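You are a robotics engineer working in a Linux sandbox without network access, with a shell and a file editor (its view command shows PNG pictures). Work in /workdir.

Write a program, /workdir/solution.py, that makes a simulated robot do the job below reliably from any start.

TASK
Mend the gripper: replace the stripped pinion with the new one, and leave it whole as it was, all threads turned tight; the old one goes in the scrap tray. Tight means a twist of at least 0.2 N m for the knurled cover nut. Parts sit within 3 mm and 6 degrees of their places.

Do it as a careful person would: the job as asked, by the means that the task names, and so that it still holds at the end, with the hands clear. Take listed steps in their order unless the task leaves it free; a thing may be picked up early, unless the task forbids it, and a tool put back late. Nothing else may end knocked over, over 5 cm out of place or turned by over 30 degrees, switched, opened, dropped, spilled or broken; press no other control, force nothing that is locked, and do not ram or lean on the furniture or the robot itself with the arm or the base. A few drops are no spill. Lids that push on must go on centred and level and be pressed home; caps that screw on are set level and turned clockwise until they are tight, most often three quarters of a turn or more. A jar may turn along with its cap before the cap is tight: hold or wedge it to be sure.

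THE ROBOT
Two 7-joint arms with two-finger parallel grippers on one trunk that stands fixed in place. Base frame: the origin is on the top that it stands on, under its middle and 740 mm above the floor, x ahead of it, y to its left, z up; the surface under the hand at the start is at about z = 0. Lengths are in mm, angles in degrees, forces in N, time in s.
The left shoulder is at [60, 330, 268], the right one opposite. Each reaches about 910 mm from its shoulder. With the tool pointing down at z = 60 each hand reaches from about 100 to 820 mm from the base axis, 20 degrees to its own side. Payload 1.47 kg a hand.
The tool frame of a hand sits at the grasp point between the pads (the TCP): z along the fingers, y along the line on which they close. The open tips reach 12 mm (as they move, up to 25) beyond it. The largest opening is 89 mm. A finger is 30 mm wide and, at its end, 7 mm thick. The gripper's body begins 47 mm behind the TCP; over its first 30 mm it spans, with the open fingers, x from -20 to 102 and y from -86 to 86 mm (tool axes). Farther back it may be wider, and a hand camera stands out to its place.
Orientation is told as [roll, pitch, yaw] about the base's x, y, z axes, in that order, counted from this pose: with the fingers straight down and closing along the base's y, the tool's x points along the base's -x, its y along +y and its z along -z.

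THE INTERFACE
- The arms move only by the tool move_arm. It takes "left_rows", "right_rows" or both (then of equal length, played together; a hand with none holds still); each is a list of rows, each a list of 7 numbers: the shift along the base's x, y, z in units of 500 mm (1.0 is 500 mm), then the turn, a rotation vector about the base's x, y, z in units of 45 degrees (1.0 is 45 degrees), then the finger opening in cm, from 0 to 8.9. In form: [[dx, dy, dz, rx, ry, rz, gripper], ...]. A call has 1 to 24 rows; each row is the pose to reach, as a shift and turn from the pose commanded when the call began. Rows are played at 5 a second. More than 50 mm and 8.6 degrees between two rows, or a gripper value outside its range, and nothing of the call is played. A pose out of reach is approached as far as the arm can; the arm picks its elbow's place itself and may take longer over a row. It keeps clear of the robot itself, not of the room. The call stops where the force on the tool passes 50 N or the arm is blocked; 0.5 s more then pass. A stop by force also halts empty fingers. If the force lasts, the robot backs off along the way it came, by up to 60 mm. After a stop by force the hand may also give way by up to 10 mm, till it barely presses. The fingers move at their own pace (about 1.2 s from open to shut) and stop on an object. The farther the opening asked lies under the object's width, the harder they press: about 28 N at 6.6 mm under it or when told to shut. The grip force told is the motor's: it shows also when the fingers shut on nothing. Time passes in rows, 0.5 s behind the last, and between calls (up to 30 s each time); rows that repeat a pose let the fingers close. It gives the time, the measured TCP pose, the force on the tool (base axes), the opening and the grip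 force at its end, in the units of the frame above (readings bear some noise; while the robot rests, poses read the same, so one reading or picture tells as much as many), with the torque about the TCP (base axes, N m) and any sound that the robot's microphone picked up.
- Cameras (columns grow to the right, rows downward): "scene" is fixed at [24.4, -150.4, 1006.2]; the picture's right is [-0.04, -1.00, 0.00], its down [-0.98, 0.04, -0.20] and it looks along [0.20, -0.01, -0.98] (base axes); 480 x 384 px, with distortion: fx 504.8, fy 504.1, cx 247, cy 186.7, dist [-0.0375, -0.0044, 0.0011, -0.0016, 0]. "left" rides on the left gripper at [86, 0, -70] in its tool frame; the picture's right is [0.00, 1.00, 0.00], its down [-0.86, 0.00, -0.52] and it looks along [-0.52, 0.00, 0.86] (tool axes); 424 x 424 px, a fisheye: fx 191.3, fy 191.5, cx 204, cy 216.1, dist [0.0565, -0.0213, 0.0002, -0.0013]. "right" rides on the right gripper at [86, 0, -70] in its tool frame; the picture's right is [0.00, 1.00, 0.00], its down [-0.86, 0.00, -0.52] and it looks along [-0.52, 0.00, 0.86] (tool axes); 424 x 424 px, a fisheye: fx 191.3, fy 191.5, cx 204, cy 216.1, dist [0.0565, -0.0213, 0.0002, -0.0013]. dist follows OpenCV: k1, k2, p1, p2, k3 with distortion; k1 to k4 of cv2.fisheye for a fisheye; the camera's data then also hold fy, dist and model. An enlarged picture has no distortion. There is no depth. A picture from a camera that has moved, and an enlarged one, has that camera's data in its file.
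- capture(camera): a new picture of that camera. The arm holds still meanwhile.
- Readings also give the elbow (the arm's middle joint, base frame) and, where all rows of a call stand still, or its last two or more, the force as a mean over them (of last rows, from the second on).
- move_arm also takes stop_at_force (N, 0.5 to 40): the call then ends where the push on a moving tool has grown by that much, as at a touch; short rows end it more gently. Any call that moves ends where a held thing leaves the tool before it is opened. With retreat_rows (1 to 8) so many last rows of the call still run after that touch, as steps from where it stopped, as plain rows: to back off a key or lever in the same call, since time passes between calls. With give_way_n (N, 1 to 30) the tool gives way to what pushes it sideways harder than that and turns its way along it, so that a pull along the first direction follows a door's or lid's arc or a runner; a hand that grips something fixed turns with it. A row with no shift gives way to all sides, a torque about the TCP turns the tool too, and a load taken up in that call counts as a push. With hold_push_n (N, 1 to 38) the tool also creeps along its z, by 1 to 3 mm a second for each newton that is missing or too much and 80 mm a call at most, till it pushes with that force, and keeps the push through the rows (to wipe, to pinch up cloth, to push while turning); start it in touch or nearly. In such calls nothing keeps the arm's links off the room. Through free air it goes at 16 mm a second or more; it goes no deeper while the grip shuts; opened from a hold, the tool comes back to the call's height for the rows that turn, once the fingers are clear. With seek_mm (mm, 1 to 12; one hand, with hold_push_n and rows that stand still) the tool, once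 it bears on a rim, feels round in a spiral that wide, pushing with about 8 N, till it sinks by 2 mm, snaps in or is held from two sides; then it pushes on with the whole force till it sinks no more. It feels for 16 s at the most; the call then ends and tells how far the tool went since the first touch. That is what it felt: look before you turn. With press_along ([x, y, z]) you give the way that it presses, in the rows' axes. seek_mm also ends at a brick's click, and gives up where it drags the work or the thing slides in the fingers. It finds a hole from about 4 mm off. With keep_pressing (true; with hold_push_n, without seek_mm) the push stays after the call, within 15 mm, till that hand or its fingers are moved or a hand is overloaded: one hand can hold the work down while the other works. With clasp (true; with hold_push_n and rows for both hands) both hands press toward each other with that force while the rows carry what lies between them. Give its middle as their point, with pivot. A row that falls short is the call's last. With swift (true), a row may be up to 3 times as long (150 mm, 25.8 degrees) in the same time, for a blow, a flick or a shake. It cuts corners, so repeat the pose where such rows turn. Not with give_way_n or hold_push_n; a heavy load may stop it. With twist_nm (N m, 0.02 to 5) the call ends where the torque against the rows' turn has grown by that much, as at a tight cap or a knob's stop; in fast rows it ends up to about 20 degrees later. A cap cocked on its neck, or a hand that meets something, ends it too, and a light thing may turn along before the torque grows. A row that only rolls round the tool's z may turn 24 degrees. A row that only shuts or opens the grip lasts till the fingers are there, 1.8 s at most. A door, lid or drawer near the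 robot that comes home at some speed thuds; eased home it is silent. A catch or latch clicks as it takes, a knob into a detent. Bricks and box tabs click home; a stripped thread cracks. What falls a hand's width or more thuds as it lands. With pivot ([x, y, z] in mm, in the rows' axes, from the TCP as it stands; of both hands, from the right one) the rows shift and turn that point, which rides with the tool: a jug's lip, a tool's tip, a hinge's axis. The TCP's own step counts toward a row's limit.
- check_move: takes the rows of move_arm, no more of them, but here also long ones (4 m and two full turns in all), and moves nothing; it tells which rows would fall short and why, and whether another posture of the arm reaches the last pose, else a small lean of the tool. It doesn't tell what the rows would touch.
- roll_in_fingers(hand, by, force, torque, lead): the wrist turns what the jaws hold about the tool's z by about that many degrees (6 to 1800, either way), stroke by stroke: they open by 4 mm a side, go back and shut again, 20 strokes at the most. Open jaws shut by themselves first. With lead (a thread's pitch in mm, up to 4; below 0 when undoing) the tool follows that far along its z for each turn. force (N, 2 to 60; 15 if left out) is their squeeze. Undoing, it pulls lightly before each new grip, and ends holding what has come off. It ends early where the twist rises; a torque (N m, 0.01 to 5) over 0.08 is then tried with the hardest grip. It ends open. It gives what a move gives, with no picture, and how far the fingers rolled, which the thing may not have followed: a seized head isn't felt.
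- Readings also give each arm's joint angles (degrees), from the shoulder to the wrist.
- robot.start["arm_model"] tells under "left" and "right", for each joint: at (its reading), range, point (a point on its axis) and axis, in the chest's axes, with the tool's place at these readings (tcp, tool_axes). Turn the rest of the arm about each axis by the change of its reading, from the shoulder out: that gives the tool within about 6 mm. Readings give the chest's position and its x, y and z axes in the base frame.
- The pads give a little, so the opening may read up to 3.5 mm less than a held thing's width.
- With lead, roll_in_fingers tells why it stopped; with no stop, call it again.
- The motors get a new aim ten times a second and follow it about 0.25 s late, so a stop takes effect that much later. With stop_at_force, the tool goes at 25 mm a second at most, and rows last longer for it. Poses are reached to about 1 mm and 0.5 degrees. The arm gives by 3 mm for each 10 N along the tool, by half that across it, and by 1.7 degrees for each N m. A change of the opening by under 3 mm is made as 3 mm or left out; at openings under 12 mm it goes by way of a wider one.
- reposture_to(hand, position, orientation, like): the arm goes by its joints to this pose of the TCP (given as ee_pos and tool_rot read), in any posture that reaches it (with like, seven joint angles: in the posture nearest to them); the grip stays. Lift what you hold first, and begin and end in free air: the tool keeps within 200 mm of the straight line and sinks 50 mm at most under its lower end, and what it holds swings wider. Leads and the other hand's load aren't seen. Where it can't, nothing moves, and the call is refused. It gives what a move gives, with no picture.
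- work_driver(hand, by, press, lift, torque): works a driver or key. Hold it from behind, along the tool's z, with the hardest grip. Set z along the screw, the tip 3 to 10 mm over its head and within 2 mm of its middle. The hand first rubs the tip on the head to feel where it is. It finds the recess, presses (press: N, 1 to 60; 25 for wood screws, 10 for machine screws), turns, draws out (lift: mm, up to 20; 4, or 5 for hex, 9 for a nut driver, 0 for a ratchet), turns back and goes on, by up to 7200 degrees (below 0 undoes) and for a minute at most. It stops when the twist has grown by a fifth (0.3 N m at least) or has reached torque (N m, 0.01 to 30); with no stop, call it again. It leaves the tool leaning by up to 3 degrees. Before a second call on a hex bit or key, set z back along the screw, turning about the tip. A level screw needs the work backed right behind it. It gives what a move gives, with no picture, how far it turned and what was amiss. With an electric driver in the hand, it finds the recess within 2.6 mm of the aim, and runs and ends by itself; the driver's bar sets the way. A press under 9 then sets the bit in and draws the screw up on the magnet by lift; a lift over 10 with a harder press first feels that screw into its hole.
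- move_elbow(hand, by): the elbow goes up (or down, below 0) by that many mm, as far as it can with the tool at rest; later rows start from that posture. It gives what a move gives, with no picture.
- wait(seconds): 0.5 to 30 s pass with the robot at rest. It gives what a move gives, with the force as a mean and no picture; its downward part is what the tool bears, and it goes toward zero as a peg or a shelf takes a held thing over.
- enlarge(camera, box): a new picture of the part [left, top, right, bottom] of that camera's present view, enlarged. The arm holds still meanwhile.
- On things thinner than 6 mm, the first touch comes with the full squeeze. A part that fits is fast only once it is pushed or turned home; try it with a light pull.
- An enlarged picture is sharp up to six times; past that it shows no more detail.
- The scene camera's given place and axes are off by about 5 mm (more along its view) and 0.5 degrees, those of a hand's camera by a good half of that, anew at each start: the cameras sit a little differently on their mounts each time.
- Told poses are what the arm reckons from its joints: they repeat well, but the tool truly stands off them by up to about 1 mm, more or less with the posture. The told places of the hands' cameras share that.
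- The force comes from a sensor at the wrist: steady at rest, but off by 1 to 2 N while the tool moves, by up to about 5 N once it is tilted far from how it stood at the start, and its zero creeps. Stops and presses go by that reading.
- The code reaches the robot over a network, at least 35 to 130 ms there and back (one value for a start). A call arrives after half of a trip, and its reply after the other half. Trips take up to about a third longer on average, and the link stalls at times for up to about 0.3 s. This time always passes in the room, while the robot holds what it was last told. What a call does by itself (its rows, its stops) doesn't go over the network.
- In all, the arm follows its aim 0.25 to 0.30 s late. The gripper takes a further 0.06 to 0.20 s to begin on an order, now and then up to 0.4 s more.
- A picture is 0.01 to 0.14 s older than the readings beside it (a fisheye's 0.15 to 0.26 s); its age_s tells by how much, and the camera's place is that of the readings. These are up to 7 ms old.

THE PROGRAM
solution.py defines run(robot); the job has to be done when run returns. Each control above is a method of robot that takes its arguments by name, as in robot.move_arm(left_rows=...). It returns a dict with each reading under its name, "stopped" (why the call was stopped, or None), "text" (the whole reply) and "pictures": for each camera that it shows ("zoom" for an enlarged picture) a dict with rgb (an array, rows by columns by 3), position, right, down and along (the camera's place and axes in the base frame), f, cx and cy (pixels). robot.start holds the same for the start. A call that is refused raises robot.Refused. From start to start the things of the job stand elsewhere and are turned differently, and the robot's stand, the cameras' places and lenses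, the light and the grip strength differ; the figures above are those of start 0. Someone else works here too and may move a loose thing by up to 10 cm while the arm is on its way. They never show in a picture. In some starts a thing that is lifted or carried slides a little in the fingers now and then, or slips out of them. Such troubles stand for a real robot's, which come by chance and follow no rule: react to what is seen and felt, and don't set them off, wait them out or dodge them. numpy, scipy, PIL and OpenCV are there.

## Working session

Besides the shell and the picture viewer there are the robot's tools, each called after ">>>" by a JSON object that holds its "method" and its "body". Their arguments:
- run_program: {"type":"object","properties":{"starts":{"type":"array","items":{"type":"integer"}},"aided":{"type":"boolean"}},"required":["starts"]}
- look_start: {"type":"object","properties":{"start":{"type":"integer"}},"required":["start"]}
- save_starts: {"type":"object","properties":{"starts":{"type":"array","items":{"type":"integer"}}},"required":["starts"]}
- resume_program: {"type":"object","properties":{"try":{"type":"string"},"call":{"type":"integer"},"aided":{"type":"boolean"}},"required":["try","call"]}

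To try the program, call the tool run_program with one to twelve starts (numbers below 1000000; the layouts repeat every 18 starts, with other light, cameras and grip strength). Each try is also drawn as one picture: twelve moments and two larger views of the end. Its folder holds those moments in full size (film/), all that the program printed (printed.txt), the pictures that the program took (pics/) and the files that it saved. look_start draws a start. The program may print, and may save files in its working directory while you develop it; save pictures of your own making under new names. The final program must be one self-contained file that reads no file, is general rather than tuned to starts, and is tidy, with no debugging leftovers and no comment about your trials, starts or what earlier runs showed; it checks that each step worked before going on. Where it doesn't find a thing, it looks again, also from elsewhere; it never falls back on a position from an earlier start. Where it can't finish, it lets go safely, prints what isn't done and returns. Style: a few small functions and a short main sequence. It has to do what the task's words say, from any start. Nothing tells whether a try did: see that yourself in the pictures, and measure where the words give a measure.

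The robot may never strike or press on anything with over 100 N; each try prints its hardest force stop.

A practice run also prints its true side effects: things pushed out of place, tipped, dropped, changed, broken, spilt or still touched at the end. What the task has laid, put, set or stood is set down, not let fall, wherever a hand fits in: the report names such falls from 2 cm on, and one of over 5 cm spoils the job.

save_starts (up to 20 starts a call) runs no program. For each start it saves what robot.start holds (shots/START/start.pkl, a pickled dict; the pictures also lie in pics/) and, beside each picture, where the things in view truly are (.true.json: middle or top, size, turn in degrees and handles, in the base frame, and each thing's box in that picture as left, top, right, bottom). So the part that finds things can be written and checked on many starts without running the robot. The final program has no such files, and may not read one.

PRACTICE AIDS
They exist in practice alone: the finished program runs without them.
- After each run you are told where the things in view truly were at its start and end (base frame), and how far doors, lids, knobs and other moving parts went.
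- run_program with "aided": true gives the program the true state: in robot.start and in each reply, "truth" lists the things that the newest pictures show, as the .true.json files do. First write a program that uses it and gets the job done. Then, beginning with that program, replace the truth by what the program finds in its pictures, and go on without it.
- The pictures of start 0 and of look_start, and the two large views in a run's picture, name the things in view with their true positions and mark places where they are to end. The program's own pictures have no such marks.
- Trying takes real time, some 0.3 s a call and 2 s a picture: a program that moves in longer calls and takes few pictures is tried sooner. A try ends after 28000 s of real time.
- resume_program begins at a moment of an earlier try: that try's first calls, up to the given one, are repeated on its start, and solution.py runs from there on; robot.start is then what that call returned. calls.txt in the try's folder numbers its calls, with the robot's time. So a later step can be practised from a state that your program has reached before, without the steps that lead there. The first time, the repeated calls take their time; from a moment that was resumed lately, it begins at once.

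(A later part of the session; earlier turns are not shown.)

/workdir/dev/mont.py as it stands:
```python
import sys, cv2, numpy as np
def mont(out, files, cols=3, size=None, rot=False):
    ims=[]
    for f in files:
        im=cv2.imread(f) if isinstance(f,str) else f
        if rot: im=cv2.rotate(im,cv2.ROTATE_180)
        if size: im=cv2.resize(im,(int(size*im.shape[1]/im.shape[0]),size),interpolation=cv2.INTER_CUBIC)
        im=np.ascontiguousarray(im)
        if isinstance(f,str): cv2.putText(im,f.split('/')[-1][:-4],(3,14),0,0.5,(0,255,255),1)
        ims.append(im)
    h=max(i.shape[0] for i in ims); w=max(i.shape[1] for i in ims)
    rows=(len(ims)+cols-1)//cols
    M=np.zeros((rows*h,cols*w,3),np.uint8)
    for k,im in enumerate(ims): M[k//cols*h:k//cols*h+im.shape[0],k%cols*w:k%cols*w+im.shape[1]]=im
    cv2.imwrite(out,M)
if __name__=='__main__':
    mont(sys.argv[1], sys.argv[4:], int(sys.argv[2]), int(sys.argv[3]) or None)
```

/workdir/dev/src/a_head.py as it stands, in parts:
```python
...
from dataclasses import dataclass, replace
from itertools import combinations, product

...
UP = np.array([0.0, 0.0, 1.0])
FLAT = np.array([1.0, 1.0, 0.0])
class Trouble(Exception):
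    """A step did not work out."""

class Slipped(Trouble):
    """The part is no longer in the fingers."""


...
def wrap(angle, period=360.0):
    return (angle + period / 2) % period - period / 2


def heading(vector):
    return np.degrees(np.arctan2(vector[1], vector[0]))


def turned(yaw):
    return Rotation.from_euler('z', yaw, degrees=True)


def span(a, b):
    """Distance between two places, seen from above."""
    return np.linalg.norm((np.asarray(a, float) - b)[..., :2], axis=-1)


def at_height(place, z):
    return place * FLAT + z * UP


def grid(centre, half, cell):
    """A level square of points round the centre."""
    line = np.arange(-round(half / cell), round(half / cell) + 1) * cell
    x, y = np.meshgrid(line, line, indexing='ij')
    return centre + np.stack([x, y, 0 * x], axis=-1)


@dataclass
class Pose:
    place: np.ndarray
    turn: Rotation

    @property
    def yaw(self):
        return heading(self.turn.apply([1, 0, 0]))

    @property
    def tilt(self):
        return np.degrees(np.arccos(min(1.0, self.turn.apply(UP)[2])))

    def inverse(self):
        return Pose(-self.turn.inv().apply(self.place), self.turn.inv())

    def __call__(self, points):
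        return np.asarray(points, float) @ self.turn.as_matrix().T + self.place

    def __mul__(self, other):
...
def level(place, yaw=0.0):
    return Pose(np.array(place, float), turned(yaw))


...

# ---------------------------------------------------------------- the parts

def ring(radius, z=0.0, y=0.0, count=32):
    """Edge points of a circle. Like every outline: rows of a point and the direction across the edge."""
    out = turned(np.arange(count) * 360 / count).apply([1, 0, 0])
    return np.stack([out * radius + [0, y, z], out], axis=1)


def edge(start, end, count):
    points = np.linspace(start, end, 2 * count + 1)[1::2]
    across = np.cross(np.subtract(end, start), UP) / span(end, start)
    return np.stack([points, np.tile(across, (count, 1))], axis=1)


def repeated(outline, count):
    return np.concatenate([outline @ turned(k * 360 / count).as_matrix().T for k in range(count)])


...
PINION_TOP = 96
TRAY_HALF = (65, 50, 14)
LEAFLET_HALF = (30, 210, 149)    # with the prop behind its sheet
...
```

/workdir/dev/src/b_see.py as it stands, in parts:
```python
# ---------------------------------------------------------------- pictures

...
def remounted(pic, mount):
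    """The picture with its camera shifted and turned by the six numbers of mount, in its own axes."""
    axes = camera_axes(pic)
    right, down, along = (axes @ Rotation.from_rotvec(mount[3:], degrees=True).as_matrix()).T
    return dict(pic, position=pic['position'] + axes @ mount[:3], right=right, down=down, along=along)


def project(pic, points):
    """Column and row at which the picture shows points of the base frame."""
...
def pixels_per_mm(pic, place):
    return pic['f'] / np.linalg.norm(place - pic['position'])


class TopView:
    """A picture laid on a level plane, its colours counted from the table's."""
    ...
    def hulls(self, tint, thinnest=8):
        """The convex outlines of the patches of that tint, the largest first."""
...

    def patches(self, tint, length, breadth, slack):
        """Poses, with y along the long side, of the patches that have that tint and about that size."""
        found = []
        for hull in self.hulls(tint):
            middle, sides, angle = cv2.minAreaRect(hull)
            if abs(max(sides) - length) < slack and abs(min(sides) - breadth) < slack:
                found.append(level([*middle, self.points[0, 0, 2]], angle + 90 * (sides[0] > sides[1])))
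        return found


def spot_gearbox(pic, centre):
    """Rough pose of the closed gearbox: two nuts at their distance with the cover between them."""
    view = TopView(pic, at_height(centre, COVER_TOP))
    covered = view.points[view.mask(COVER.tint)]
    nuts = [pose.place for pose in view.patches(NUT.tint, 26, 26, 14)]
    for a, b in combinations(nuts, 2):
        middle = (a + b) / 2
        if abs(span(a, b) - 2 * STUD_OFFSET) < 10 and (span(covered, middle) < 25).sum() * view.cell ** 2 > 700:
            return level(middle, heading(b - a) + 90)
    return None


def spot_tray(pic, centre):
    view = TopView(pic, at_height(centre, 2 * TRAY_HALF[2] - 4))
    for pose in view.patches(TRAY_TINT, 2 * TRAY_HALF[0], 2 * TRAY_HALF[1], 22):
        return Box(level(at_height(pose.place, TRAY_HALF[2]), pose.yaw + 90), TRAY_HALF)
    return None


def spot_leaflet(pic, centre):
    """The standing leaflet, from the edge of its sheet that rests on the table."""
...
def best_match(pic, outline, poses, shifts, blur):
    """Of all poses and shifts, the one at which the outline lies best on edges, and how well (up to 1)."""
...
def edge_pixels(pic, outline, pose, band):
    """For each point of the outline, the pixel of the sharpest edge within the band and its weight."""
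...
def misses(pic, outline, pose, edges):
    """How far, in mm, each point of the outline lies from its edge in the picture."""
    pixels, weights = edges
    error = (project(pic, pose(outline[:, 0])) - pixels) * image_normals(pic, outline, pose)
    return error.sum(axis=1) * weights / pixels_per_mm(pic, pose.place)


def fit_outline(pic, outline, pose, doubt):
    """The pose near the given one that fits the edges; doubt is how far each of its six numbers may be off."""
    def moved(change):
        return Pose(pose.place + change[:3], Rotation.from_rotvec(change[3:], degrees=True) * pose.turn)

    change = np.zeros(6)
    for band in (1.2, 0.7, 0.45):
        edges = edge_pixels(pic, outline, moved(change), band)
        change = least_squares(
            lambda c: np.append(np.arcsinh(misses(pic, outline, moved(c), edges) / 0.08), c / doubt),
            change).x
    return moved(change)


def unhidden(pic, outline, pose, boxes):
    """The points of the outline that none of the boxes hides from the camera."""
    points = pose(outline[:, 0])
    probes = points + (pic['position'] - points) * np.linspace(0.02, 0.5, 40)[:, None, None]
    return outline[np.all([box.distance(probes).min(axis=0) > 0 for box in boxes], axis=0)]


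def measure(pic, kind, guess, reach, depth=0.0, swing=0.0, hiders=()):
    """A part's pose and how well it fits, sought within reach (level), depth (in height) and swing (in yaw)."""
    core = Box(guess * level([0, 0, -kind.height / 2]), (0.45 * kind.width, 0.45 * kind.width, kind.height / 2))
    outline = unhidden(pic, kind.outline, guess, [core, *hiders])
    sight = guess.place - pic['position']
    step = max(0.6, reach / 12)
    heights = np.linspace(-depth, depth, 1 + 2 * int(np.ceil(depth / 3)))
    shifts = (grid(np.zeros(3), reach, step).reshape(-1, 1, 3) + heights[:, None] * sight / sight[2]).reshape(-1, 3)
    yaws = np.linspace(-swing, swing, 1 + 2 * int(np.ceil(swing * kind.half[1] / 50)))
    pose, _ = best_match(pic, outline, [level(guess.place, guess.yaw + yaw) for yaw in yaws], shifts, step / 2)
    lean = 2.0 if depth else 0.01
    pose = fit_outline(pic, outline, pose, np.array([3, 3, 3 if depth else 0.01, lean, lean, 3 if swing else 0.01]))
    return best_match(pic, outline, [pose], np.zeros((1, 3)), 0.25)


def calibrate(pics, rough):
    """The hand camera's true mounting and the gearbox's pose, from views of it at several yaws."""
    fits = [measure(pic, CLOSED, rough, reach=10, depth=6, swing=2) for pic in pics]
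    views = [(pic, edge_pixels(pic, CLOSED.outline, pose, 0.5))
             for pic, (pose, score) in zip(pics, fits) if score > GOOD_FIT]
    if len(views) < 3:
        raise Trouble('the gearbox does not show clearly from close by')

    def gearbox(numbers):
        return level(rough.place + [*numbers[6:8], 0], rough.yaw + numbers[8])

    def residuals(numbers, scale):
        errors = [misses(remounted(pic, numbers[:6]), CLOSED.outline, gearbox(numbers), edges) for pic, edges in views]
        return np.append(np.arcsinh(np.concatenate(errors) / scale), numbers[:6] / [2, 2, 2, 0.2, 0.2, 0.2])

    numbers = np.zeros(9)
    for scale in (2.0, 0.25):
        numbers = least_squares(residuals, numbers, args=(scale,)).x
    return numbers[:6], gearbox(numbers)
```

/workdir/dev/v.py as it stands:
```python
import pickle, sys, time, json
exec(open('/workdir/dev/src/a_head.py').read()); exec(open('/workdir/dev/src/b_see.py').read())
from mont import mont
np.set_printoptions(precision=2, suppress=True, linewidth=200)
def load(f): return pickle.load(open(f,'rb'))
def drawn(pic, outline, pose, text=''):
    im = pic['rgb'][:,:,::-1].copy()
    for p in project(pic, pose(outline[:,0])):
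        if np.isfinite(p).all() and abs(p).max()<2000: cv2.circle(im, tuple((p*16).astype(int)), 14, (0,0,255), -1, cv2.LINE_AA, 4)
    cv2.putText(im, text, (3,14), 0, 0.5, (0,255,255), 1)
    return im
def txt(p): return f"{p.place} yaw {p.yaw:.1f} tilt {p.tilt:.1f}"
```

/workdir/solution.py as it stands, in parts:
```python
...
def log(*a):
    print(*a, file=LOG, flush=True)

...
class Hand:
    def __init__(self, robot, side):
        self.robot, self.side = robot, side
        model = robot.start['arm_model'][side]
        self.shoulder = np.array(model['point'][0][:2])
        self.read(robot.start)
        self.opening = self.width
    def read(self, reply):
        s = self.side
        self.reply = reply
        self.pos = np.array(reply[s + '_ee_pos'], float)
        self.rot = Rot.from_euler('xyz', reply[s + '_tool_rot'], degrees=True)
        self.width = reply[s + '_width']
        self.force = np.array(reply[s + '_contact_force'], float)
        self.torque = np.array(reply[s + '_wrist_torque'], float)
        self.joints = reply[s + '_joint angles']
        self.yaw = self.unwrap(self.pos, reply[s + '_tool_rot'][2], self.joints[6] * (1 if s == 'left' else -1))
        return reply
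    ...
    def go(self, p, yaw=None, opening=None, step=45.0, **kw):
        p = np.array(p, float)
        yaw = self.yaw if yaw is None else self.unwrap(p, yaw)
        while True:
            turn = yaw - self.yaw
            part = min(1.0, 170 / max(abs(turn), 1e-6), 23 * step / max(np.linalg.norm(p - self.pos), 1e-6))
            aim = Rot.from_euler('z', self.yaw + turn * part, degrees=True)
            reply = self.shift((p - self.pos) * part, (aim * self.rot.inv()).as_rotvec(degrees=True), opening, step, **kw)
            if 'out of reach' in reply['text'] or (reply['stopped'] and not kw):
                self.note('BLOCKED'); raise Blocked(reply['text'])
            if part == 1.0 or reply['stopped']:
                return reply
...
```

```bash
cd /workdir/dev; python3 - <<'E'
s=open('src/a_head.py').read()
a=s.index('@dataclass\nclass Box'); b=s.index('# ---------------------------------------------------------------- the parts')
s=s[:a]+'''@dataclass
class Box:
    pose: Pose
    half: tuple

    def distance(self, points):
        return np.linalg.norm(np.maximum(abs(self.pose.inverse()(points)) - self.half, 0), axis=-1)

    def points(self):
        """A lattice that fills the box, finer in a small one."""
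        cell = 7 if max(self.half) < 30 else 16
        return self.pose(list(product(*(np.linspace(-h, h, 2 + int(2 * h / cell)) for h in self.half))))


def boxes_at(pose, solids):
    return [Box(pose * level(middle), half) for middle, half in solids]


'''+s[b:]
a=s.index('@dataclass\nclass Kind')
s=s[:a]+'''@dataclass(eq=False)
class Kind:
    name: str
    tint: tuple          # lowest and highest log(red / green) and log(green / blue), the table's being zero
    outline: np.ndarray
    solids: list         # middles and half sizes of the boxes that hold it: first its foot, last where it is gripped
    grip: float          # height of the TCP over its top
    period: float        # it looks the same after this turn; 0 if it is round
    entry: float         # how far it slides onto its shaft or studs

    @property
    def half(self):
        return self.solids[0][1]

    @property
    def height(self):
        return self.half[2] - self.solids[0][0][2]

    @property
    def width(self):
        return 2 * self.solids[-1][1][1]


@dataclass(eq=False)
class Part:
    kind: Kind
    seat: Pose           # where it rests on the gearbox
    pose: Pose           # where it was last seen; None if it has not been


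STUD_OFFSET = 47         # the two studs, from the gearbox's middle along its y
COVER_TOP = 101          # top of the cover's boss and of the tight nuts; the gearbox's pose is counted here
PINION_TOP = 96
THREAD_TURNS = 6
THREAD_PITCH = 1.0
TIGHT = 0.3
GEARBOX_SOLIDS = [((0, 0, -60.5), (92, 33, 40.5)), ((0, 0, -60.5), (22, 58, 40.5)), ((0, 0, -97), (52, 62, 4)),
                  ((61, 0, 9.5), (11, 15, 29.5)), ((-61, 0, 9.5), (11, 15, 29.5))]

NUT_EDGES = np.concatenate([ring(3.3, count=24), ring(12.5, count=48)])
COVER_EDGES = np.concatenate([
    ring(8.6), ring(12.3),
    repeated(np.concatenate([ring(3.6, -15, STUD_OFFSET, 12), edge((24, -58, -15), (24, 58, -15), 16),
                             edge((-24, 58, -15), (24, 58, -15), 8)]), 2)])
PINION_EDGES = np.concatenate([
    ring(4.25), ring(7.0),
    repeated(np.concatenate([edge((15.5, 1.55, -16), (18, 0.6, -16), 2), edge((15.5, -1.55, -16), (18, -0.6, -16), 2),
                             edge((13.4, 2.2, -16), (13.2, 3.1, -16), 1)]), 16)])

NUT = Kind('nut', ((0.03, 0.35), (0.42, 2.0)), NUT_EDGES, [((0, 0, -7.5), (13, 13, 7.5))], 14.5, 0, 3)
COVER = Kind('cover', ((-2.0, -1.5), (-0.3, -0.2)), COVER_EDGES,
             [((0, 0, -17.5), (24, 58, 2.5)), ((0, 0, -7.5), (13, 13, 7.5))], 12, 180, 15)
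NEW_PINION = Kind('new pinion', ((-0.02, 0.022), (0.07, 0.12)), PINION_EDGES,
                  [((0, 0, -21), (18, 18, 5)), ((0, 0, -8), (8, 8, 8))], 11.5, 22.5, 19)
OLD_PINION = replace(NEW_PINION, name='stripped pinion', tint=((0.08, 0.2), (0.35, 0.6)))
CLOSED = replace(COVER, name='closed gearbox', outline=np.concatenate([
    COVER_EDGES[abs(COVER_EDGES[:, 0, 1]) < 32], repeated(NUT_EDGES + [[0, STUD_OFFSET, 0], [0, 0, 0]], 2)]))
GOOD_FIT = 0.3

TRAY_TINT = ((0.35, -0.15), (2.0, 0.25))
TRAY_HALF = (65, 50, 14)
TRAY_FLOOR = 4
PAPER_TINT = ((-0.02, 0.04), (0.1, 0.16))
LEAFLET_HALF = (30, 210, 149)    # with the prop behind its sheet
LEAFLET_LEAN = 27


'''
open('src/a_head.py','w').write(s)

s=open('src/b_see.py').read()
a=s.index('def fit_outline'); b=s.index('def calibrate')
s=s[:a]+'''def fit_outline(pic, outline, pose, doubt):
    """The pose near the given one that fits the edges; doubt is how far its x, y, z and yaw may be off."""
    def moved(change):
        return Pose(pose.place + change[:3], turned(change[3]) * pose.turn)

    def residuals(change, edges):
        return np.append(np.arcsinh(misses(pic, outline, moved(change), edges) / 0.08), change / doubt)

    change = np.zeros(4)
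    for band in (1.2, 0.7, 0.45):
        change = least_squares(residuals, change, args=(edge_pixels(pic, outline, moved(change), band),)).x
    return moved(change)


def in_sight(pic, points, boxes):
    """Which of the points no box hides from the camera."""
    probes = points + (pic['position'] - points) * np.linspace(0.02, 0.9, 60)[:, None, None]
    return np.all([box.distance(probes).min(axis=0) > 0 for box in boxes], axis=0)


def measure(pic, kind, guess, reach, depth=0.0, swing=0.0, hiders=()):
    """A part's pose and how well it fits, sought within reach (level), depth (in height) and swing (in yaw)."""
    core = Box(guess * level(kind.solids[-1][0]), 0.9 * np.array(kind.solids[-1][1]))
    outline = kind.outline[in_sight(pic, guess(kind.outline[:, 0]), [core, *hiders])]
    sight = guess.place - pic['position']
    step = max(0.6, reach / 12)
    heights = np.linspace(-depth, depth, 1 + 2 * int(np.ceil(depth / 2)))
    shifts = (grid(np.zeros(3), reach, step).reshape(-1, 1, 3) + heights[:, None] * sight / sight[2]).reshape(-1, 3)
    yaws = np.linspace(-swing, swing, 1 + 2 * int(np.ceil(swing * kind.half[1] / 50)))
    pose, _ = best_match(pic, outline, [guess * level(np.zeros(3), yaw) for yaw in yaws], shifts, step / 2)
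    pose = fit_outline(pic, outline, pose, np.array([3, 3, 3 if depth else 0.001, 3 if swing else 0.001]))
    pose, score = best_match(pic, outline, [pose], np.zeros((1, 3)), 0.25)
    dev_fit(pic, kind, guess, pose, score, outline, dict(reach=reach, depth=depth, swing=swing, hiders=hiders))  #DEV
    return pose, score


'''+s[b:]
s=s.replace('''    def patches(self, tint, length, breadth, slack):
        """Poses, with y along the long side, of the patches that have that tint and about that size."""
        found = []
        for hull in self.hulls(tint):
            middle, sides, angle = cv2.minAreaRect(hull)
            if abs(max(sides) - length) < slack and abs(min(sides) - breadth) < slack:
''','''    def patches(self, tint, half, least, most):
        """Poses, with y along the long side, of the patches of that tint whose size is within these factors."""
        found = []
        for hull in self.hulls(tint):
            middle, sides, angle = cv2.minAreaRect(hull)
            factors = np.sort(sides) / 2 / half[:2]
            if least < factors.min() and factors.max() < most:
''')
s=s.replace("view.patches(NUT.tint, 26, 26, 14)","view.patches(NUT.tint, NUT.half, 0.5, 1.6)")
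s=s.replace("view.patches(TRAY_TINT, 2 * TRAY_HALF[0], 2 * TRAY_HALF[1], 22)","view.patches(TRAY_TINT, TRAY_HALF, 0.85, 1.25)").replace("TRAY_HALF[2]), pose.yaw + 90), TRAY_HALF)","TRAY_HALF[2]), pose.yaw), TRAY_HALF)")
open('src/b_see.py','w').write(s)
s=open('src/a_head.py').read().replace("TRAY_HALF = (65, 50, 14)","TRAY_HALF = (50, 65, 14)"); open('src/a_head.py','w').write(s)
E
cat > src/c_hand.py <<'E'
# ---------------------------------------------------------------- the robot

WRIST = 155              # the wrist turns this far to either side
REACH = (185, 690)       # from the shoulder, with the fingers down
CRUISE = 200             # the hand and what it holds pass over the gearbox at this height
HIGH = 330               # and over everything at this one
TRIES = 5


class Hand:
    """One arm, its fingers pointing down. A stop is its x, y, z and yaw, the yaw counted as the wrist winds."""

    def __init__(self, robot, side):
        self.robot, self.side, self.sign = robot, side, 1 if side == 'left' else -1
        self.shoulder = FLAT * np.add(robot.start['arm_model'][side]['point'][0], robot.start['chest position'])
        self.mount = np.zeros(6)     # correction of its camera's place
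        self.slack = 13              # room left beside a part that it reaches for
        self.load = None             # the part in the fingers
        self.hold = None             # that part's pose in the hand
        self.read(robot.start)
        self.opening = min(self.width, 89)
        self.first_pose = self.pose

    def read(self, reply):
        angles = reply[self.side + '_tool_rot']
        self.pose = Pose(np.array(reply[self.side + '_ee_pos']), Rotation.from_euler('xyz', angles, degrees=True))
        self.stop = self.stop_at(self.pose, self.sign * reply[self.side + '_joint angles'][6])
        self.width = reply[self.side + '_width']
        self.twist = reply[self.side + '_wrist_torque'][2]
        self.reply = reply  #DEV
        if self.load and self.width < self.load.kind.width - 5:
            part, self.load = self.load, None
            part.pose = level(at_height(self.pose.place, part.kind.height), self.pose.yaw)
            dev_note(self, 'SLIPPED')  #DEV
            raise Slipped(f'the {part.kind.name} slipped out of the fingers')
        return reply

    def easy_yaw(self, place):
        """The yaw at which the wrist is in the middle of its range."""
        return heading(place[:3] - self.shoulder) + 180

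    def winding(self, stop):
        return stop[3] - self.easy_yaw(stop)

    def stop_at(self, pose, winding=0.0):
        near = self.easy_yaw(pose.place) + winding
        return np.append(pose.place, near + wrap(pose.yaw - near))

    def reaches(self, places, margin=0):
        distance = span(places, self.shoulder)
        return (distance > REACH[0] + margin) & (distance < REACH[1] - margin)

    def solids(self):
        """Fingers, their links, the camera and the gripper's body."""
        pad = (self.width if self.load else self.opening) / 2
        return [((0, pad + 6.5, 0), (15, 6.5, 25)), ((0, -pad - 6.5, 0), (15, 6.5, 25)),
                ((0, 0, 51), (20, pad + 42, 26)), ((-62, 0, 80), (45, 30, 33)), ((0, 0, 170), (40, 66, 93))]

    def body_points(self):
        boxes = boxes_at(level(np.zeros(3)), self.solids())
        if self.load:
            boxes += boxes_at(self.hold, self.load.kind.solids)
        return np.concatenate([box.points() for box in boxes])

    def rows(self, path):
        """The rows for a path. One with little turn also sets the hand upright again."""
        changes = np.asarray(path) - self.stop
        lean = (turned(self.stop[3]) * self.pose.turn.inv()).as_rotvec(degrees=True) * (abs(changes[:, 3]).max() < 20)
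        rows = [[*change[:3] / 500, *(lean + change[3] * UP) / 45, self.opening / 10] for change in changes]
        return {self.side + '_rows': np.array(rows).tolist()}

    def can_follow(self, path):
        return 'every row is in reach' in self.robot.check_move(**self.rows(path))['text']

    def play(self, path, **guards):
        """Plays one call; true if one of the guards ended it."""
        reply = self.read(self.robot.move_arm(**self.rows(path), **guards))
        dev_note(self, f'play {len(path)} {guards or ""}')  #DEV
        if reply['stopped']:
            self.rest()
        if 'out of reach' in reply['text'] or (reply['stopped'] and not guards):
            raise Trouble(f"the {self.side} arm was held up: {reply['stopped'] or 'out of reach'}")
        return bool(reply['stopped'])

    def follow(self, *stops, step=45.0, **guards):
        path = spaced([self.stop, *stops], step, 7.5)
        return any(self.play(path[k:k + 24], **guards) for k in range(0, len(path), 24))

    def rise(self, height, **options):
        return self.follow(raised(self.stop, height), **options)

    def roll(self, angle, pace=23.5, **guards):
        """Turns on the spot, counter-clockwise from above, by pace degrees a row."""
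        return self.play(spaced([self.stop, self.stop + [0, 0, 0, angle]], 1, pace), **guards)

    def roll_room(self, direction):
        """How far the hand can turn on the spot in that direction."""
        most = WRIST - direction * self.winding(self.stop)
        for angle in np.arange(min(most, 2 * WRIST), 0, -15):
            if self.can_follow(spaced([self.stop, self.stop + [0, 0, 0, direction * (angle + 4)]], 1, 23.5)):
                return angle
        return 0.0

    def fingers(self, opening):
        if abs(opening - self.opening) > 1:
            self.opening = opening
            self.read(self.robot.move_arm(**{self.side + '_rows': [[0, 0, 0, 0, 0, 0, opening / 10]]}))

    def open_for(self, kind):
        self.fingers(kind.width + 2 * self.slack)

    def shut_on(self, kind):
        """Shuts the fingers; true if they stop at the part's width."""
        self.fingers(kind.width - 8)
        dev_note(self, 'shut')  #DEV
        return abs(self.width - kind.width) < 3

    def release(self):
        part, self.load = self.load, None
        pose = self.pose * self.hold
        part.pose = level(pose.place, pose.yaw)
        self.open_for(part.kind)
        return part

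    def rest(self):
        self.read(self.robot.wait(seconds=0.5))

    def look(self, place=None, radius=0):
        """A picture of the whole view or, enlarged, of the surroundings of a place."""
        self.rest()
        if place is None:
            return remounted(self.robot.capture(camera=self.side)['pictures'][self.side], self.mount)
        lens, place = self.robot.start['pictures'][self.side], (self.first_pose * self.pose.inverse())(place)
        half = np.clip(radius * pixels_per_mm(lens, place), 36, 115)
        middle = np.clip(project(lens, place), half, len(lens['rgb']) - 1 - half)
        box = [int(value) for value in (*middle - half, *middle + half)]
        return remounted(self.robot.enlarge(camera=self.side, box=box)['pictures']['zoom'], self.mount)


def raised(stop, height):
    return stop + [0, 0, height, 0]


def with_height(stop, z):
    return raised(stop, z - stop[2])


def spaced(stops, step, turn):
    """The path through the stops, the first left out, in steps no longer than step and turn."""
    path = []
    for a, b in zip(stops, stops[1:]):
        count = max(np.linalg.norm(b[:3] - a[:3]) / step, abs(b[3] - a[3]) / turn)
        path.extend(np.linspace(a, b, 1 + int(np.ceil(count - 1e-6)))[1:])
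    return path or [stops[-1]]


class Bench:
    """What is known of the things on the table."""

    def __init__(self, robot):
        self.robot = robot
        self.hands = [Hand(robot, 'left'), Hand(robot, 'right')]
        self.worker, self.helper = self.hands
        self.posts = [Box(level(place), (60, 60, 400)) for place in [np.zeros(3)] + [h.shoulder for h in self.hands]]
        self.gearbox = self.tray = self.leaflet = None
        self.parts = []

    def obstacles(self, but=None):
        boxes = [box for box in (self.tray, self.leaflet) if box and box is not but]
        if self.gearbox:
            boxes += boxes_at(self.gearbox, GEARBOX_SOLIDS)
        for part in self.parts:
            if part.pose and part is not but and all(hand.load is not part for hand in self.hands):
                boxes += boxes_at(part.pose, part.kind.solids)
        return boxes

    def in_tray(self, place, margin=0):
        return bool(self.tray) and (abs(self.tray.pose.inverse()(place)[:2]) < np.array(TRAY_HALF[:2]) - margin).all()

    def gaps(self, hand, path, but=None):
        """For each obstacle, how near the hand and its load come to it on that path."""
        body = hand.body_points()
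        points = np.concatenate([level(stop[:3], stop[3])(body) for stop in path])
        return np.array([box.distance(points).min() for box in self.obstacles(but)] + [np.inf])

    def room(self, places):
        """How far places on the table are from everything."""
        return np.min([box.distance(at_height(places, 10)) for box in self.obstacles() + self.posts], axis=0)

    def sightings(self, pic, part):
        """Where on the table the picture shows something like the part, the likeliest first."""
        kind = part.kind
        view = TopView(pic, at_height(self.gearbox.place, kind.half[2]))
        hiders = [box for box in self.obstacles(but=part) + self.posts if box is not self.tray]
        found = [level(at_height(pose.place, kind.height + TRAY_FLOOR * self.in_tray(pose.place)), pose.yaw)
                 for pose in view.patches(kind.tint, kind.half, 0.4, 1.8)
                 if in_sight(pic, pose.place[None], hiders)[0] and any(hand.reaches(pose.place) for hand in self.hands)]
        return sorted(found, key=lambda pose: span(pose.place, (part.pose or self.gearbox).place))

    def notice(self, pic):
        """Follows the tray and the loose parts if the picture shows that they have been moved."""
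        self.tray = spot_tray(pic, self.gearbox.place) or self.tray
        for part in self.parts:
            if part.pose is None or (part.pose.place[2] < 50 and all(hand.load is not part for hand in self.hands)):
                for pose in self.sightings(pic, part)[:1]:
                    if part.pose is None or 20 < span(pose.place, part.pose.place) < 130:
                        dev_log('NOTICED', part.kind.name, part.pose and part.pose.place, pose.place)  #DEV
                        part.pose = pose


def routes(hand, goal, lowest):
    """Ways to a stop: up, round the shoulder and down, low ones first, the hand turning on the way, before or after."""
    share = np.linspace(0, 1, 9)
    start, end = hand.stop[:3] - hand.shoulder, goal[:3] - hand.shoulder
    bearings = heading(start) + share * wrap(heading(end) - heading(start))
    radii = np.interp(share, [0, 1], [span(start, 0), span(end, 0)])
    places = hand.shoulder + turned(bearings).apply([1, 0, 0]) * radii[:, None]
    for height in sorted({max(height, goal[2], lowest) for height in (0, CRUISE, HIGH)}):
        for done in (share, np.ones(9), np.zeros(9)):
            windings = hand.winding(hand.stop) + done * (hand.winding(goal) - hand.winding(hand.stop))
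            arc = [[x, y, height, bearing + 180 + winding] for (x, y, _), bearing, winding in zip(places, bearings, windings)]
            yield [with_height(hand.stop, height), *np.array(arc), with_height(goal, height)]


def travel(bench, hand, goals, hover=0.0, but=None):
    """Brings the hand to hover over the first of the goals that it can get down to, and returns that goal."""
    lowest = 0 if bench.leaflet else HIGH
    for goal in goals:
        if bench.gaps(hand, spaced([raised(goal, 60), goal], 15, 1), but).min() < 0.5:
            continue
        for route in routes(hand, raised(goal, hover), lowest):
            if bench.gaps(hand, spaced(route, 30, 15)).min() > 8 and hand.can_follow([*route, goal]):
                hand.follow(*route, raised(goal, hover))
                return goal
    raise Trouble(f'the {hand.side} hand finds no way there')


def ranked(bench, hand, poses, but=None):
    """The stops for these poses of the hand: those with much room and little turning first."""
    def merit(stop):
        room = np.minimum(bench.gaps(hand, [stop, raised(stop, 30)], but), 20).sum()
        return room - 0.5 * span(stop[:3], poses[0].place) - 0.01 * (abs(stop[3] - hand.stop[3]) + abs(hand.winding(stop)))

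    stops = [hand.stop_at(pose) for pose in poses]
    return sorted((stop for stop in stops if abs(hand.winding(stop)) < WRIST), key=merit, reverse=True)


def any_yaw(place, step=15):
    return [level(place, yaw) for yaw in np.arange(0, 360, step)]


def withdraw(bench, hand):
    """Takes the hand up and back to its own shoulder."""
    toward = turned(heading(bench.gearbox.place - hand.shoulder)).apply([1, 0, 0])
    travel(bench, hand, ranked(bench, hand, any_yaw(at_height(hand.shoulder + 260 * toward, HIGH + 70), 45)))


def park(bench, hand):
    """Puts an arm out to its side, with its shoulder turned away from the work."""
    y = hand.sign * max(430.0, hand.sign * bench.gearbox.place[1] + 300)
    hand.read(bench.robot.reposture_to(hand=hand.side, position=[340, y, 500], orientation=[0, 0, -90 * hand.sign],
                                       like=[70, -42, -62, 97, -38, 115, 100]))


E
cat > src/d_job.py <<'E'
# ---------------------------------------------------------------- looking round

def overviews(bench, hand, centre):
    """Pictures from high up: from over the centre first, then from places round it."""
    for shift in ([0, 0, 0], [0, -170, 0], [0, 170, 0], [150, -170, 0], [150, 170, 0], [-100, 0, 0]):
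        poses = [level(at_height(centre + shift, z), yaw) * level([ahead, 0, 0])
                 for yaw, ahead, z in product((0, 45, -45, 90, -90), (86, 0), (HIGH + 50, HIGH))]
        stops = [hand.stop_at(pose) for pose in poses if hand.reaches(pose.place)]
        try:
            travel(bench, hand, [stop for stop in stops if abs(hand.winding(stop)) < WRIST])
        except NoWay:
            continue
        yield hand.look()


def find_gearbox(bench):
    """Its rough pose: from the first pictures, or else from new ones."""
    ahead = np.array([300.0, 0, 0])
    first = bench.robot.start['pictures']
    for pic in chain((first[name] for name in ('left', 'right', 'scene')),
                     *(overviews(bench, hand, ahead + [0, 150 * hand.sign, 0]) for hand in bench.hands)):
        pose = spot_gearbox(pic, ahead)
        if pose:
            return pose
    raise Trouble('the gripper to be mended is not to be seen')


def calibration_views(bench, hand):
    pics = []
    for winding, height in ((-110, 40), (-35, 0), (40, 30), (115, 0)):
        place = at_height(bench.gearbox.place, CRUISE + height)
        try:
            travel(bench, hand, [np.append(place, hand.easy_yaw(place) + winding + off) for off in (0, 20, -20, 40)])
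        except NoWay:
            continue
        pics.append(hand.look(bench.gearbox.place, 75))
    return pics


def survey(bench):
    """Finds everything, chooses the arm that does the work and calibrates its camera."""
    for hand in bench.hands:
        hand.follow(with_height(hand.stop, HIGH + 70))
    bench.gearbox = find_gearbox(bench)
    if not bench.worker.reaches(bench.gearbox.place, STUD_OFFSET):
        bench.worker, bench.helper = bench.helper, bench.worker
    hand = bench.worker
    park(bench, bench.helper)
    for overview in overviews(bench, hand, bench.gearbox.place):
        bench.gearbox = spot_gearbox(overview, bench.gearbox.place) or bench.gearbox
        bench.leaflet = spot_leaflet(overview, bench.gearbox.place) or bench.leaflet
        bench.notice(overview)
        if bench.tray and bench.leaflet:
            break
    if not bench.tray:
        raise Trouble('the scrap tray is not to be seen')
    hand.fingers(60)
    hand.mount, bench.gearbox = calibrate(calibration_views(bench, hand), bench.gearbox)
    hand.slack = 5
    dev_log('CAL', hand.mount, bench.gearbox.place, bench.gearbox.yaw, 'tray', bench.tray.pose.place, 'leaflet', bench.leaflet and bench.leaflet.pose.place)  #DEV
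    tight = [bench.gearbox * level([0, y, 0]) for y in (STUD_OFFSET, -STUD_OFFSET)]
    shaft = bench.gearbox * level((PINION_TOP - COVER_TOP) * UP)
    bench.nuts = [Part(NUT, pose * level(THREAD_TURNS * THREAD_PITCH * UP), pose) for pose in tight]
    bench.cover = Part(COVER, bench.gearbox, bench.gearbox)
    bench.old, bench.new = Part(OLD_PINION, shaft, shaft), Part(NEW_PINION, shaft, None)
    bench.parts = [*bench.nuts, bench.cover, bench.old, bench.new]
    bench.notice(remounted(overview, hand.mount))


def sees(hand, part, reach):
    """Looks closely at where the part should be; true, and its pose is taken, if it is there."""
    kind = part.kind
    pic = hand.look(part.pose.place - kind.height / 2 * UP, kind.half[1] + reach + 8)
    pose, score = measure(pic, kind, part.pose, reach, swing=min(kind.period / 2, 11.25))
    if score > GOOD_FIT:
        part.pose = pose
    return score > GOOD_FIT


def guesses(bench, hand, part):
    """Where to look for a part: where it was, then wherever a wider view shows something like it."""
    if part.pose:
        yield part.pose
        yield from bench.sightings(hand.look(), part)[:1]
    for pic in overviews(bench, hand, (part.pose or bench.gearbox).place):
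        bench.notice(pic)
        yield from bench.sightings(pic, part)[:2]


# ---------------------------------------------------------------- handling

def grips(bench, hand, part):
    """The stops at which the hand can take the part, the best first."""
    yaws = (0, 180) if part.kind is COVER else np.arange(0, 360, 7.5)
    backs = (0, -6) if part is bench.new else (0,)
    poses = [part.pose * level(part.kind.grip * UP, yaw) * level([back, 0, 0]) for back in backs for yaw in yaws]
    return ranked(bench, hand, poses, but=part)


def reach_for(bench, hand, part):
    """Brings the open fingers round the part; false if it is not where it was thought to be."""
    hand.open_for(part.kind)
    travel(bench, hand, [with_height(stop, CRUISE) for stop in grips(bench, hand, part)])
    if not sees(hand, part, 16):
        return False
    seen = part.pose
    goal = travel(bench, hand, grips(bench, hand, part), hover=50, but=part)
    if not sees(hand, part, 5):
        return False
    goal = goal + [*(part.pose.place - seen.place), wrap(part.pose.yaw - seen.yaw) * (part.kind is COVER)]
    hand.follow(raised(goal, 30))
    if hand.follow(goal, step=4, stop_at_force=6):
        hand.rise(40)
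        return False
    return True


def lift(hand, part):
    """Draws the gripped part straight up."""
    hand.load, hand.hold = part, hand.pose.inverse() * part.pose
    if part.kind is not COVER:
        hand.hold = level(hand.hold.place * [1, 0, 1], wrap(hand.hold.yaw, part.kind.period or 1e-6))
    else:
        hand.hold = level(hand.hold.place * [1, 0, 1], wrap(hand.hold.yaw, 180))
    if hand.rise(part.kind.entry + 10, step=4, stop_at_force=12):
        raise Trouble(f'the {part.kind.name} is caught on something')


def take(bench, hand, part):
    """Finds the part and picks it up. What lies out of the hand's reach, the other arm brings nearer."""
    for guess in guesses(bench, hand, part):
        part.pose = guess
        if not hand.reaches(guess.place):
            hand_over(bench, part)
        for _ in range(2):
            if not reach_for(bench, hand, part):
                break
            if hand.shut_on(part.kind):
                return lift(hand, part)
            hand.open_for(part.kind)
    raise Trouble(f'the {part.kind.name} is not to be found')


def hand_over(bench, part):
    withdraw(bench, bench.worker)
    carry(bench, bench.helper, part, lambda bench, hand: set_aside(bench, hand, bench.hands))
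    withdraw(bench, bench.helper)
    park(bench, bench.helper)


def carry(bench, hand, part, deliver):
    """Takes the part and delivers it, taking it up again as often as it gets lost on the way."""
    for _ in range(TRIES):
        try:
            if hand.load is not part:
                take(bench, hand, part)
            if deliver(bench, hand):
                return
        except Slipped as slip:
            print(slip)
    raise Trouble(f'the {part.kind.name} could not be brought to its place')


def placings(bench, hand, poses, but=None):
    """The stops that bring the held part into one of the poses, the best first."""
    return ranked(bench, hand, [pose * hand.hold.inverse() for pose in poses], but)


def set_down(hand, goal):
    """Lowers the held part until it touches, lets go and returns it."""
    hand.follow(raised(goal, 16))
    if not hand.follow(raised(goal, -8), step=1.5, stop_at_force=3):
        raise Trouble(f'the {hand.load.kind.name} does not come to stand')
    part = hand.release()
    hand.rise(50)
    return part


def free_spots(bench, hands):
    """Places on the table that these hands reach, with much room and near the gearbox, the best first."""
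    spots = grid(at_height(bench.gearbox.place, 0), 280, 20).reshape(-1, 3)
    far = span(spots, bench.gearbox.place)
    merit = np.minimum(bench.room(spots), 100) - 0.15 * far
    usable = (far < 290) & (spots[:, 0] > 90) & np.all([hand.reaches(spots, 35) for hand in hands], axis=0)
    return spots[usable][np.argsort(-merit[usable])]


def set_aside(bench, hand, hands=None):
    kind = hand.load.kind
    for _ in range(TRIES):
        tops = [at_height(spot, kind.height) for spot in free_spots(bench, hands or [hand])[:40:8]]
        stops = chain.from_iterable(placings(bench, hand, any_yaw(top))[:6] for top in tops)
        goal = travel(bench, hand, stops, hover=CRUISE - kind.height - kind.grip)
        bench.notice(hand.look())
        if bench.gaps(hand, [goal]).min() > 15:
            part = set_down(hand, goal)
            part.pose = level(at_height(part.pose.place, kind.height), part.pose.yaw)
            return sees(hand, part, 8)
    raise Trouble(f'there is no room for the {kind.name}')


def to_tray(bench, hand):
    kind = hand.load.kind
    for _ in range(TRIES):
        spots = [bench.tray.pose([x, y, 0]) for x, y in product((0, 15, -15), (0, 30, -30))]
        spots = [spot for spot in spots if hand.reaches(spot)]
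        if not spots:
            raise Trouble('the scrap tray is out of reach')
        tops = [at_height(spot, TRAY_FLOOR + kind.height) for spot in spots]
        stops = chain.from_iterable(placings(bench, hand, any_yaw(top), bench.tray)[:6] for top in tops)
        goal = travel(bench, hand, stops, hover=CRUISE - kind.height - kind.grip, but=bench.tray)
        bench.tray = spot_tray(hand.look(), goal[:3]) or bench.tray
        if bench.in_tray(goal[:3], 28):
            part = set_down(hand, goal)
            part.pose = level(at_height(part.pose.place, TRAY_FLOOR + kind.height), part.pose.yaw)
            return sees(hand, part, 8)
    raise Trouble('the scrap tray is not to be found')


def see_hold(hand):
    """Measures how the part lies in the fingers; false if it does not show upright."""
    kind, guess = hand.load.kind, hand.pose * hand.hold
    pic = hand.look(guess.place - kind.height / 2 * UP, kind.half[1] + 14)
    pose, score = measure(pic, kind, guess, 4, depth=8, swing=min(kind.period, 4),
                          hiders=boxes_at(hand.pose, hand.solids()[:2]))
    dev_log('HOLD', hand.hold.place, hand.hold.yaw, '->', (hand.pose.inverse() * pose).place, (hand.pose.inverse() * pose).yaw)  #DEV
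    if score > GOOD_FIT:
        hold = hand.pose.inverse() * pose
        hand.hold = level(hold.place, hold.yaw)
    return score > GOOD_FIT


def to_seat(bench, hand):
    """Lowers the held part onto its shaft or studs, feeling round if it does not go down."""
    part, kind = hand.load, hand.load.kind
    seats = any_yaw(part.seat.place) if kind is NUT else [part.seat, part.seat * level(np.zeros(3), 180)]
    hovers = placings(bench, hand, [seat * level((kind.entry + 16) * UP) for seat in seats])
    hover = travel(bench, hand, hovers)
    seat = level(part.seat.place, (level(hover[:3], hover[3]) * hand.hold).yaw)
    for x, y, yaw in FEELING:
        if not see_hold(hand):
            break
        aim = seat * level([x, y, 0], yaw * (kind is NEW_PINION))
        goal = hand.stop_at(aim * hand.hold.inverse(), hand.winding(hand.stop))
        hand.follow(raised(goal, kind.entry + 8))
        hand.follow(raised(goal, kind.entry + 2.5))
        touched = hand.follow(raised(goal, -4), step=1.2, stop_at_force=5)
        dev_log('SEAT', kind.name, (x, y, yaw), 'touched', touched, 'off', hand.stop - goal)  #DEV
        if touched and hand.stop[2] - goal[2] < 1.6:
            hand.release()
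            part.pose = seat
            return True
        hand.follow(with_height(hand.stop, hover[2]), step=8)
    set_aside(bench, hand)
    return False


FEELING = [(0, 0, 0), (0, 0, 0), (1, 0, 4), (-1, 0, -4), (0, 1, 8), (0, -1, -8)]


def put_on(bench, part):
    hand = bench.worker
    carry(bench, hand, part, to_seat)
    hand.rise(50)
    pic = hand.look(part.seat.place, part.kind.half[1] + 14)
    pose, score = measure(pic, part.kind, part.pose, 3, depth=12, swing=3)
    if score < GOOD_FIT or np.linalg.norm(pose.place - part.seat.place) > 3:
        raise Trouble(f'the {part.kind.name} does not sit in its place')


# ---------------------------------------------------------------- the nuts

def new_grip(hand, nut, top, direction):
    """Grips the nut anew, the wrist wound back for a stroke in that direction, and returns the stroke's length."""
    hand.open_for(NUT)
    hand.roll(-direction * hand.roll_room(-direction))
    hand.follow(np.append(at_height(nut.seat.place, top + NUT.grip), hand.stop[3]))
    stroke = hand.roll_room(direction)
    if not hand.shut_on(NUT) or stroke < 30:
        raise Trouble('the nut cannot be turned')
    return stroke


def unscrew(bench, nut):
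    """Turns the nut until a light pull lifts it, and keeps it in the fingers."""
    hand, turns = bench.worker, 0.0
    if not any(reach_for(bench, hand, nut) for _ in range(TRIES)):
        raise Trouble('the nut cannot be gripped')
    while turns < THREAD_TURNS + 4:
        top = COVER_TOP + THREAD_PITCH * min(turns, THREAD_TURNS)
        stroke = new_grip(hand, nut, top, 1)
        hand.roll(stroke)
        turns += stroke / 360
        if turns > THREAD_TURNS - 0.2:
            before = hand.stop
            hand.rise(3)
            if hand.stop[2] - before[2] > 1.5:
                nut.pose = level(hand.pose.place - NUT.grip * UP)
                return lift(hand, nut)
            hand.follow(before)
    raise Trouble('the nut does not come off')


def screw_down(bench, nut):
    """Turns the nut, which rests on its stud, until it is tight."""
    hand, turns = bench.worker, 0.0
    while turns < THREAD_TURNS + 4:
        top = COVER_TOP + THREAD_PITCH * max(THREAD_TURNS - turns, 0)
        stroke = new_grip(hand, nut, top, -1)
        hand.rise(-THREAD_PITCH)
        start, loose = hand.stop[3], hand.twist
        brisk = min(stroke, (THREAD_TURNS - 0.5 - turns) * 360)
        stopped = brisk > 0 and hand.roll(-brisk, twist_nm=0.12)
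        while not stopped and start - hand.stop[3] < stroke - 3:
            stopped = hand.roll(-min(120, stroke - start + hand.stop[3]), pace=5.5, twist_nm=0.1)
        turns += (start - hand.stop[3]) / 360
        dev_log('TURNS', turns, 'twist', hand.twist - loose)  #DEV
        while stopped and abs(hand.twist - loose) < TIGHT and start - hand.stop[3] < stroke + 8:
            hand.roll(-2)
        if abs(hand.twist - loose) >= TIGHT:
            dev_log('TIGHT', turns, 'twist', hand.twist - loose)  #DEV
            hand.open_for(NUT)
            hand.rise(50)
            nut.pose = level(at_height(nut.seat.place, COVER_TOP))
            return
    raise Trouble('the nut does not get tight')


# ---------------------------------------------------------------- the job

def take_off_nuts(bench):
    for nut in bench.nuts:
        try:
            unscrew(bench, nut)
        except Slipped as slip:
            print(slip)
        carry(bench, bench.worker, nut, set_aside)


def take_off_cover(bench):
    carry(bench, bench.worker, bench.cover, set_aside)


def scrap_old_pinion(bench):
    carry(bench, bench.worker, bench.old, to_tray)


def fit_new_pinion(bench):
    put_on(bench, bench.new)


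def fit_cover(bench):
    put_on(bench, bench.cover)


def fit_nuts(bench):
    for nut in bench.nuts:
        carry(bench, bench.worker, nut, to_seat)
        screw_down(bench, nut)


def check_gearbox(bench):
    hand = bench.worker
    hand.fingers(60)
    travel(bench, hand, ranked(bench, hand, any_yaw(at_height(bench.gearbox.place, CRUISE), 45)))
    pose, score = measure(hand.look(bench.gearbox.place, 75), CLOSED, bench.gearbox, 3, depth=6, swing=2)
    if score < GOOD_FIT or np.linalg.norm(pose.place - bench.gearbox.place) > 2:
        raise Trouble('the closed gripper does not look as it did')


def let_go(bench):
    """Sets down whatever is still held and takes the hands away."""
    for hand in bench.hands:
        try:
            if hand.load:
                set_aside(bench, hand)
            if hand is bench.worker and bench.gearbox:
                hand.fingers(max(hand.opening, NUT.width + 10))
                withdraw(bench, hand)
        except (Trouble, bench.robot.Refused) as trouble:
            print(f'The {hand.side} hand could not be taken away: {trouble}')


def run(robot):
    bench = Bench(robot)
    steps = [survey, take_off_nuts, take_off_cover, scrap_old_pinion, fit_new_pinion, fit_cover, fit_nuts, check_gearbox]
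    try:
        while steps:
            dev_log('==== STEP', steps[0].__name__)  #DEV
            steps[0](bench)
            steps.pop(0)
    except (Trouble, robot.Refused) as trouble:
        dev_trace()  #DEV
        print(f'Stopped: {trouble}. Not done:', ', '.join(step.__name__.replace('_', ' ') for step in steps))
    let_go(bench)
    print('end t', bench.worker.reply['t'])  #DEV
E
python3 - <<'E'
s=open('src/a_head.py').read()
s=s.replace("from itertools import combinations, product","from itertools import chain, combinations, product")
s=s.replace('''class Slipped(Trouble):''','''class NoWay(Trouble):
    """The hand cannot get there."""


class Slipped(Trouble):''')
open('src/a_head.py','w').write(s)
s=open('src/c_hand.py').read().replace("raise Trouble(f'the {hand.side} hand finds no way there')","raise NoWay(f'the {hand.side} hand finds no way there')")
open('src/c_hand.py','w').write(s)
E
cat > src/z_dev.py <<'E'

import pickle, traceback
np.set_printoptions(precision=2, suppress=True, linewidth=200)
_LOG = open('log.txt', 'w'); _N = [0]
def dev_log(*a):
    print(*[round(float(x), 2) if isinstance(x, (float, np.floating)) else x for x in a], file=_LOG, flush=True)
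def dev_trace():
    dev_log(traceback.format_exc())
def dev_note(h, tag):
    d = h.reply; s = h.side
    extra = [l[:200] for l in d['text'].split('\n') if l and not l.startswith(('t:', 'left_', 'right_', 'chest')) and 'allow a turn' not in l]
    dev_log(f"  [{s[0]} {tag}] t={d['t']} {h.stop} r={d[s+'_tool_rot'][:2]} w={h.width} F={d[s+'_contact_force']} T={d[s+'_wrist_torque']} j3={d[s+'_joint angles'][2]} j7={d[s+'_joint angles'][6]}", *extra)
def dev_fit(pic, kind, guess, pose, score, outline, options):
    _N[0] += 1; name = f"fit{_N[0]:03d}"
    dev_log('FIT', name, kind.name, 'guess', guess.place, guess.yaw, '->', pose.place, pose.yaw, 'score', score)
    flat = lambda p: (p.place, p.turn.as_quat())
    options = dict(options, hiders=[(flat(b.pose), b.half) for b in options.get('hiders', ())])
    pickle.dump(dict(pic=pic, kind=kind.name, guess=flat(guess), pose=flat(pose), options=options), open(name + '.pkl', 'wb'))
    im = pic['rgb'][:, :, ::-1].copy()
    for p in project(pic, pose(outline[:, 0])):
        if np.isfinite(p).all() and abs(p).max() < 2000: cv2.circle(im, tuple(int(v) for v in p * 16), 12, (0, 0, 255), -1, cv2.LINE_AA, 4)
    cv2.putText(im, f'{kind.name} {score:.2f}', (3, 30), 0, 0.5, (0, 255, 255), 1)
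    cv2.imwrite(name + '.jpg', im)
E
cat > build.py <<'E'
import sys, glob
final = 'final' in sys.argv
text = ''.join(open(f).read() for f in sorted(glob.glob('/workdir/dev/src/[a-y]_*.py')))
if final:
    text = ''.join(l for l in text.splitlines(True) if not l.rstrip().endswith('#DEV'))
else:
    text += open('/workdir/dev/src/z_dev.py').read()
compile(text, 'solution.py', 'exec')
open('/workdir/solution.py', 'w').write(text); print(len(text.splitlines()), 'lines')
E
python3 - <<'E'
s=open('v.py').read().replace("from mont import mont","from mont import mont\ndef dev_fit(*a): pass\ndef dev_log(*a): pass\ndef dev_note(*a): pass")
open('v.py','w').write(s)
E
python3 build.py; df -h /workdir | tail -1
```

```text
1093 lines
/dev/vda        252G  1.7G   80G   3% /
```

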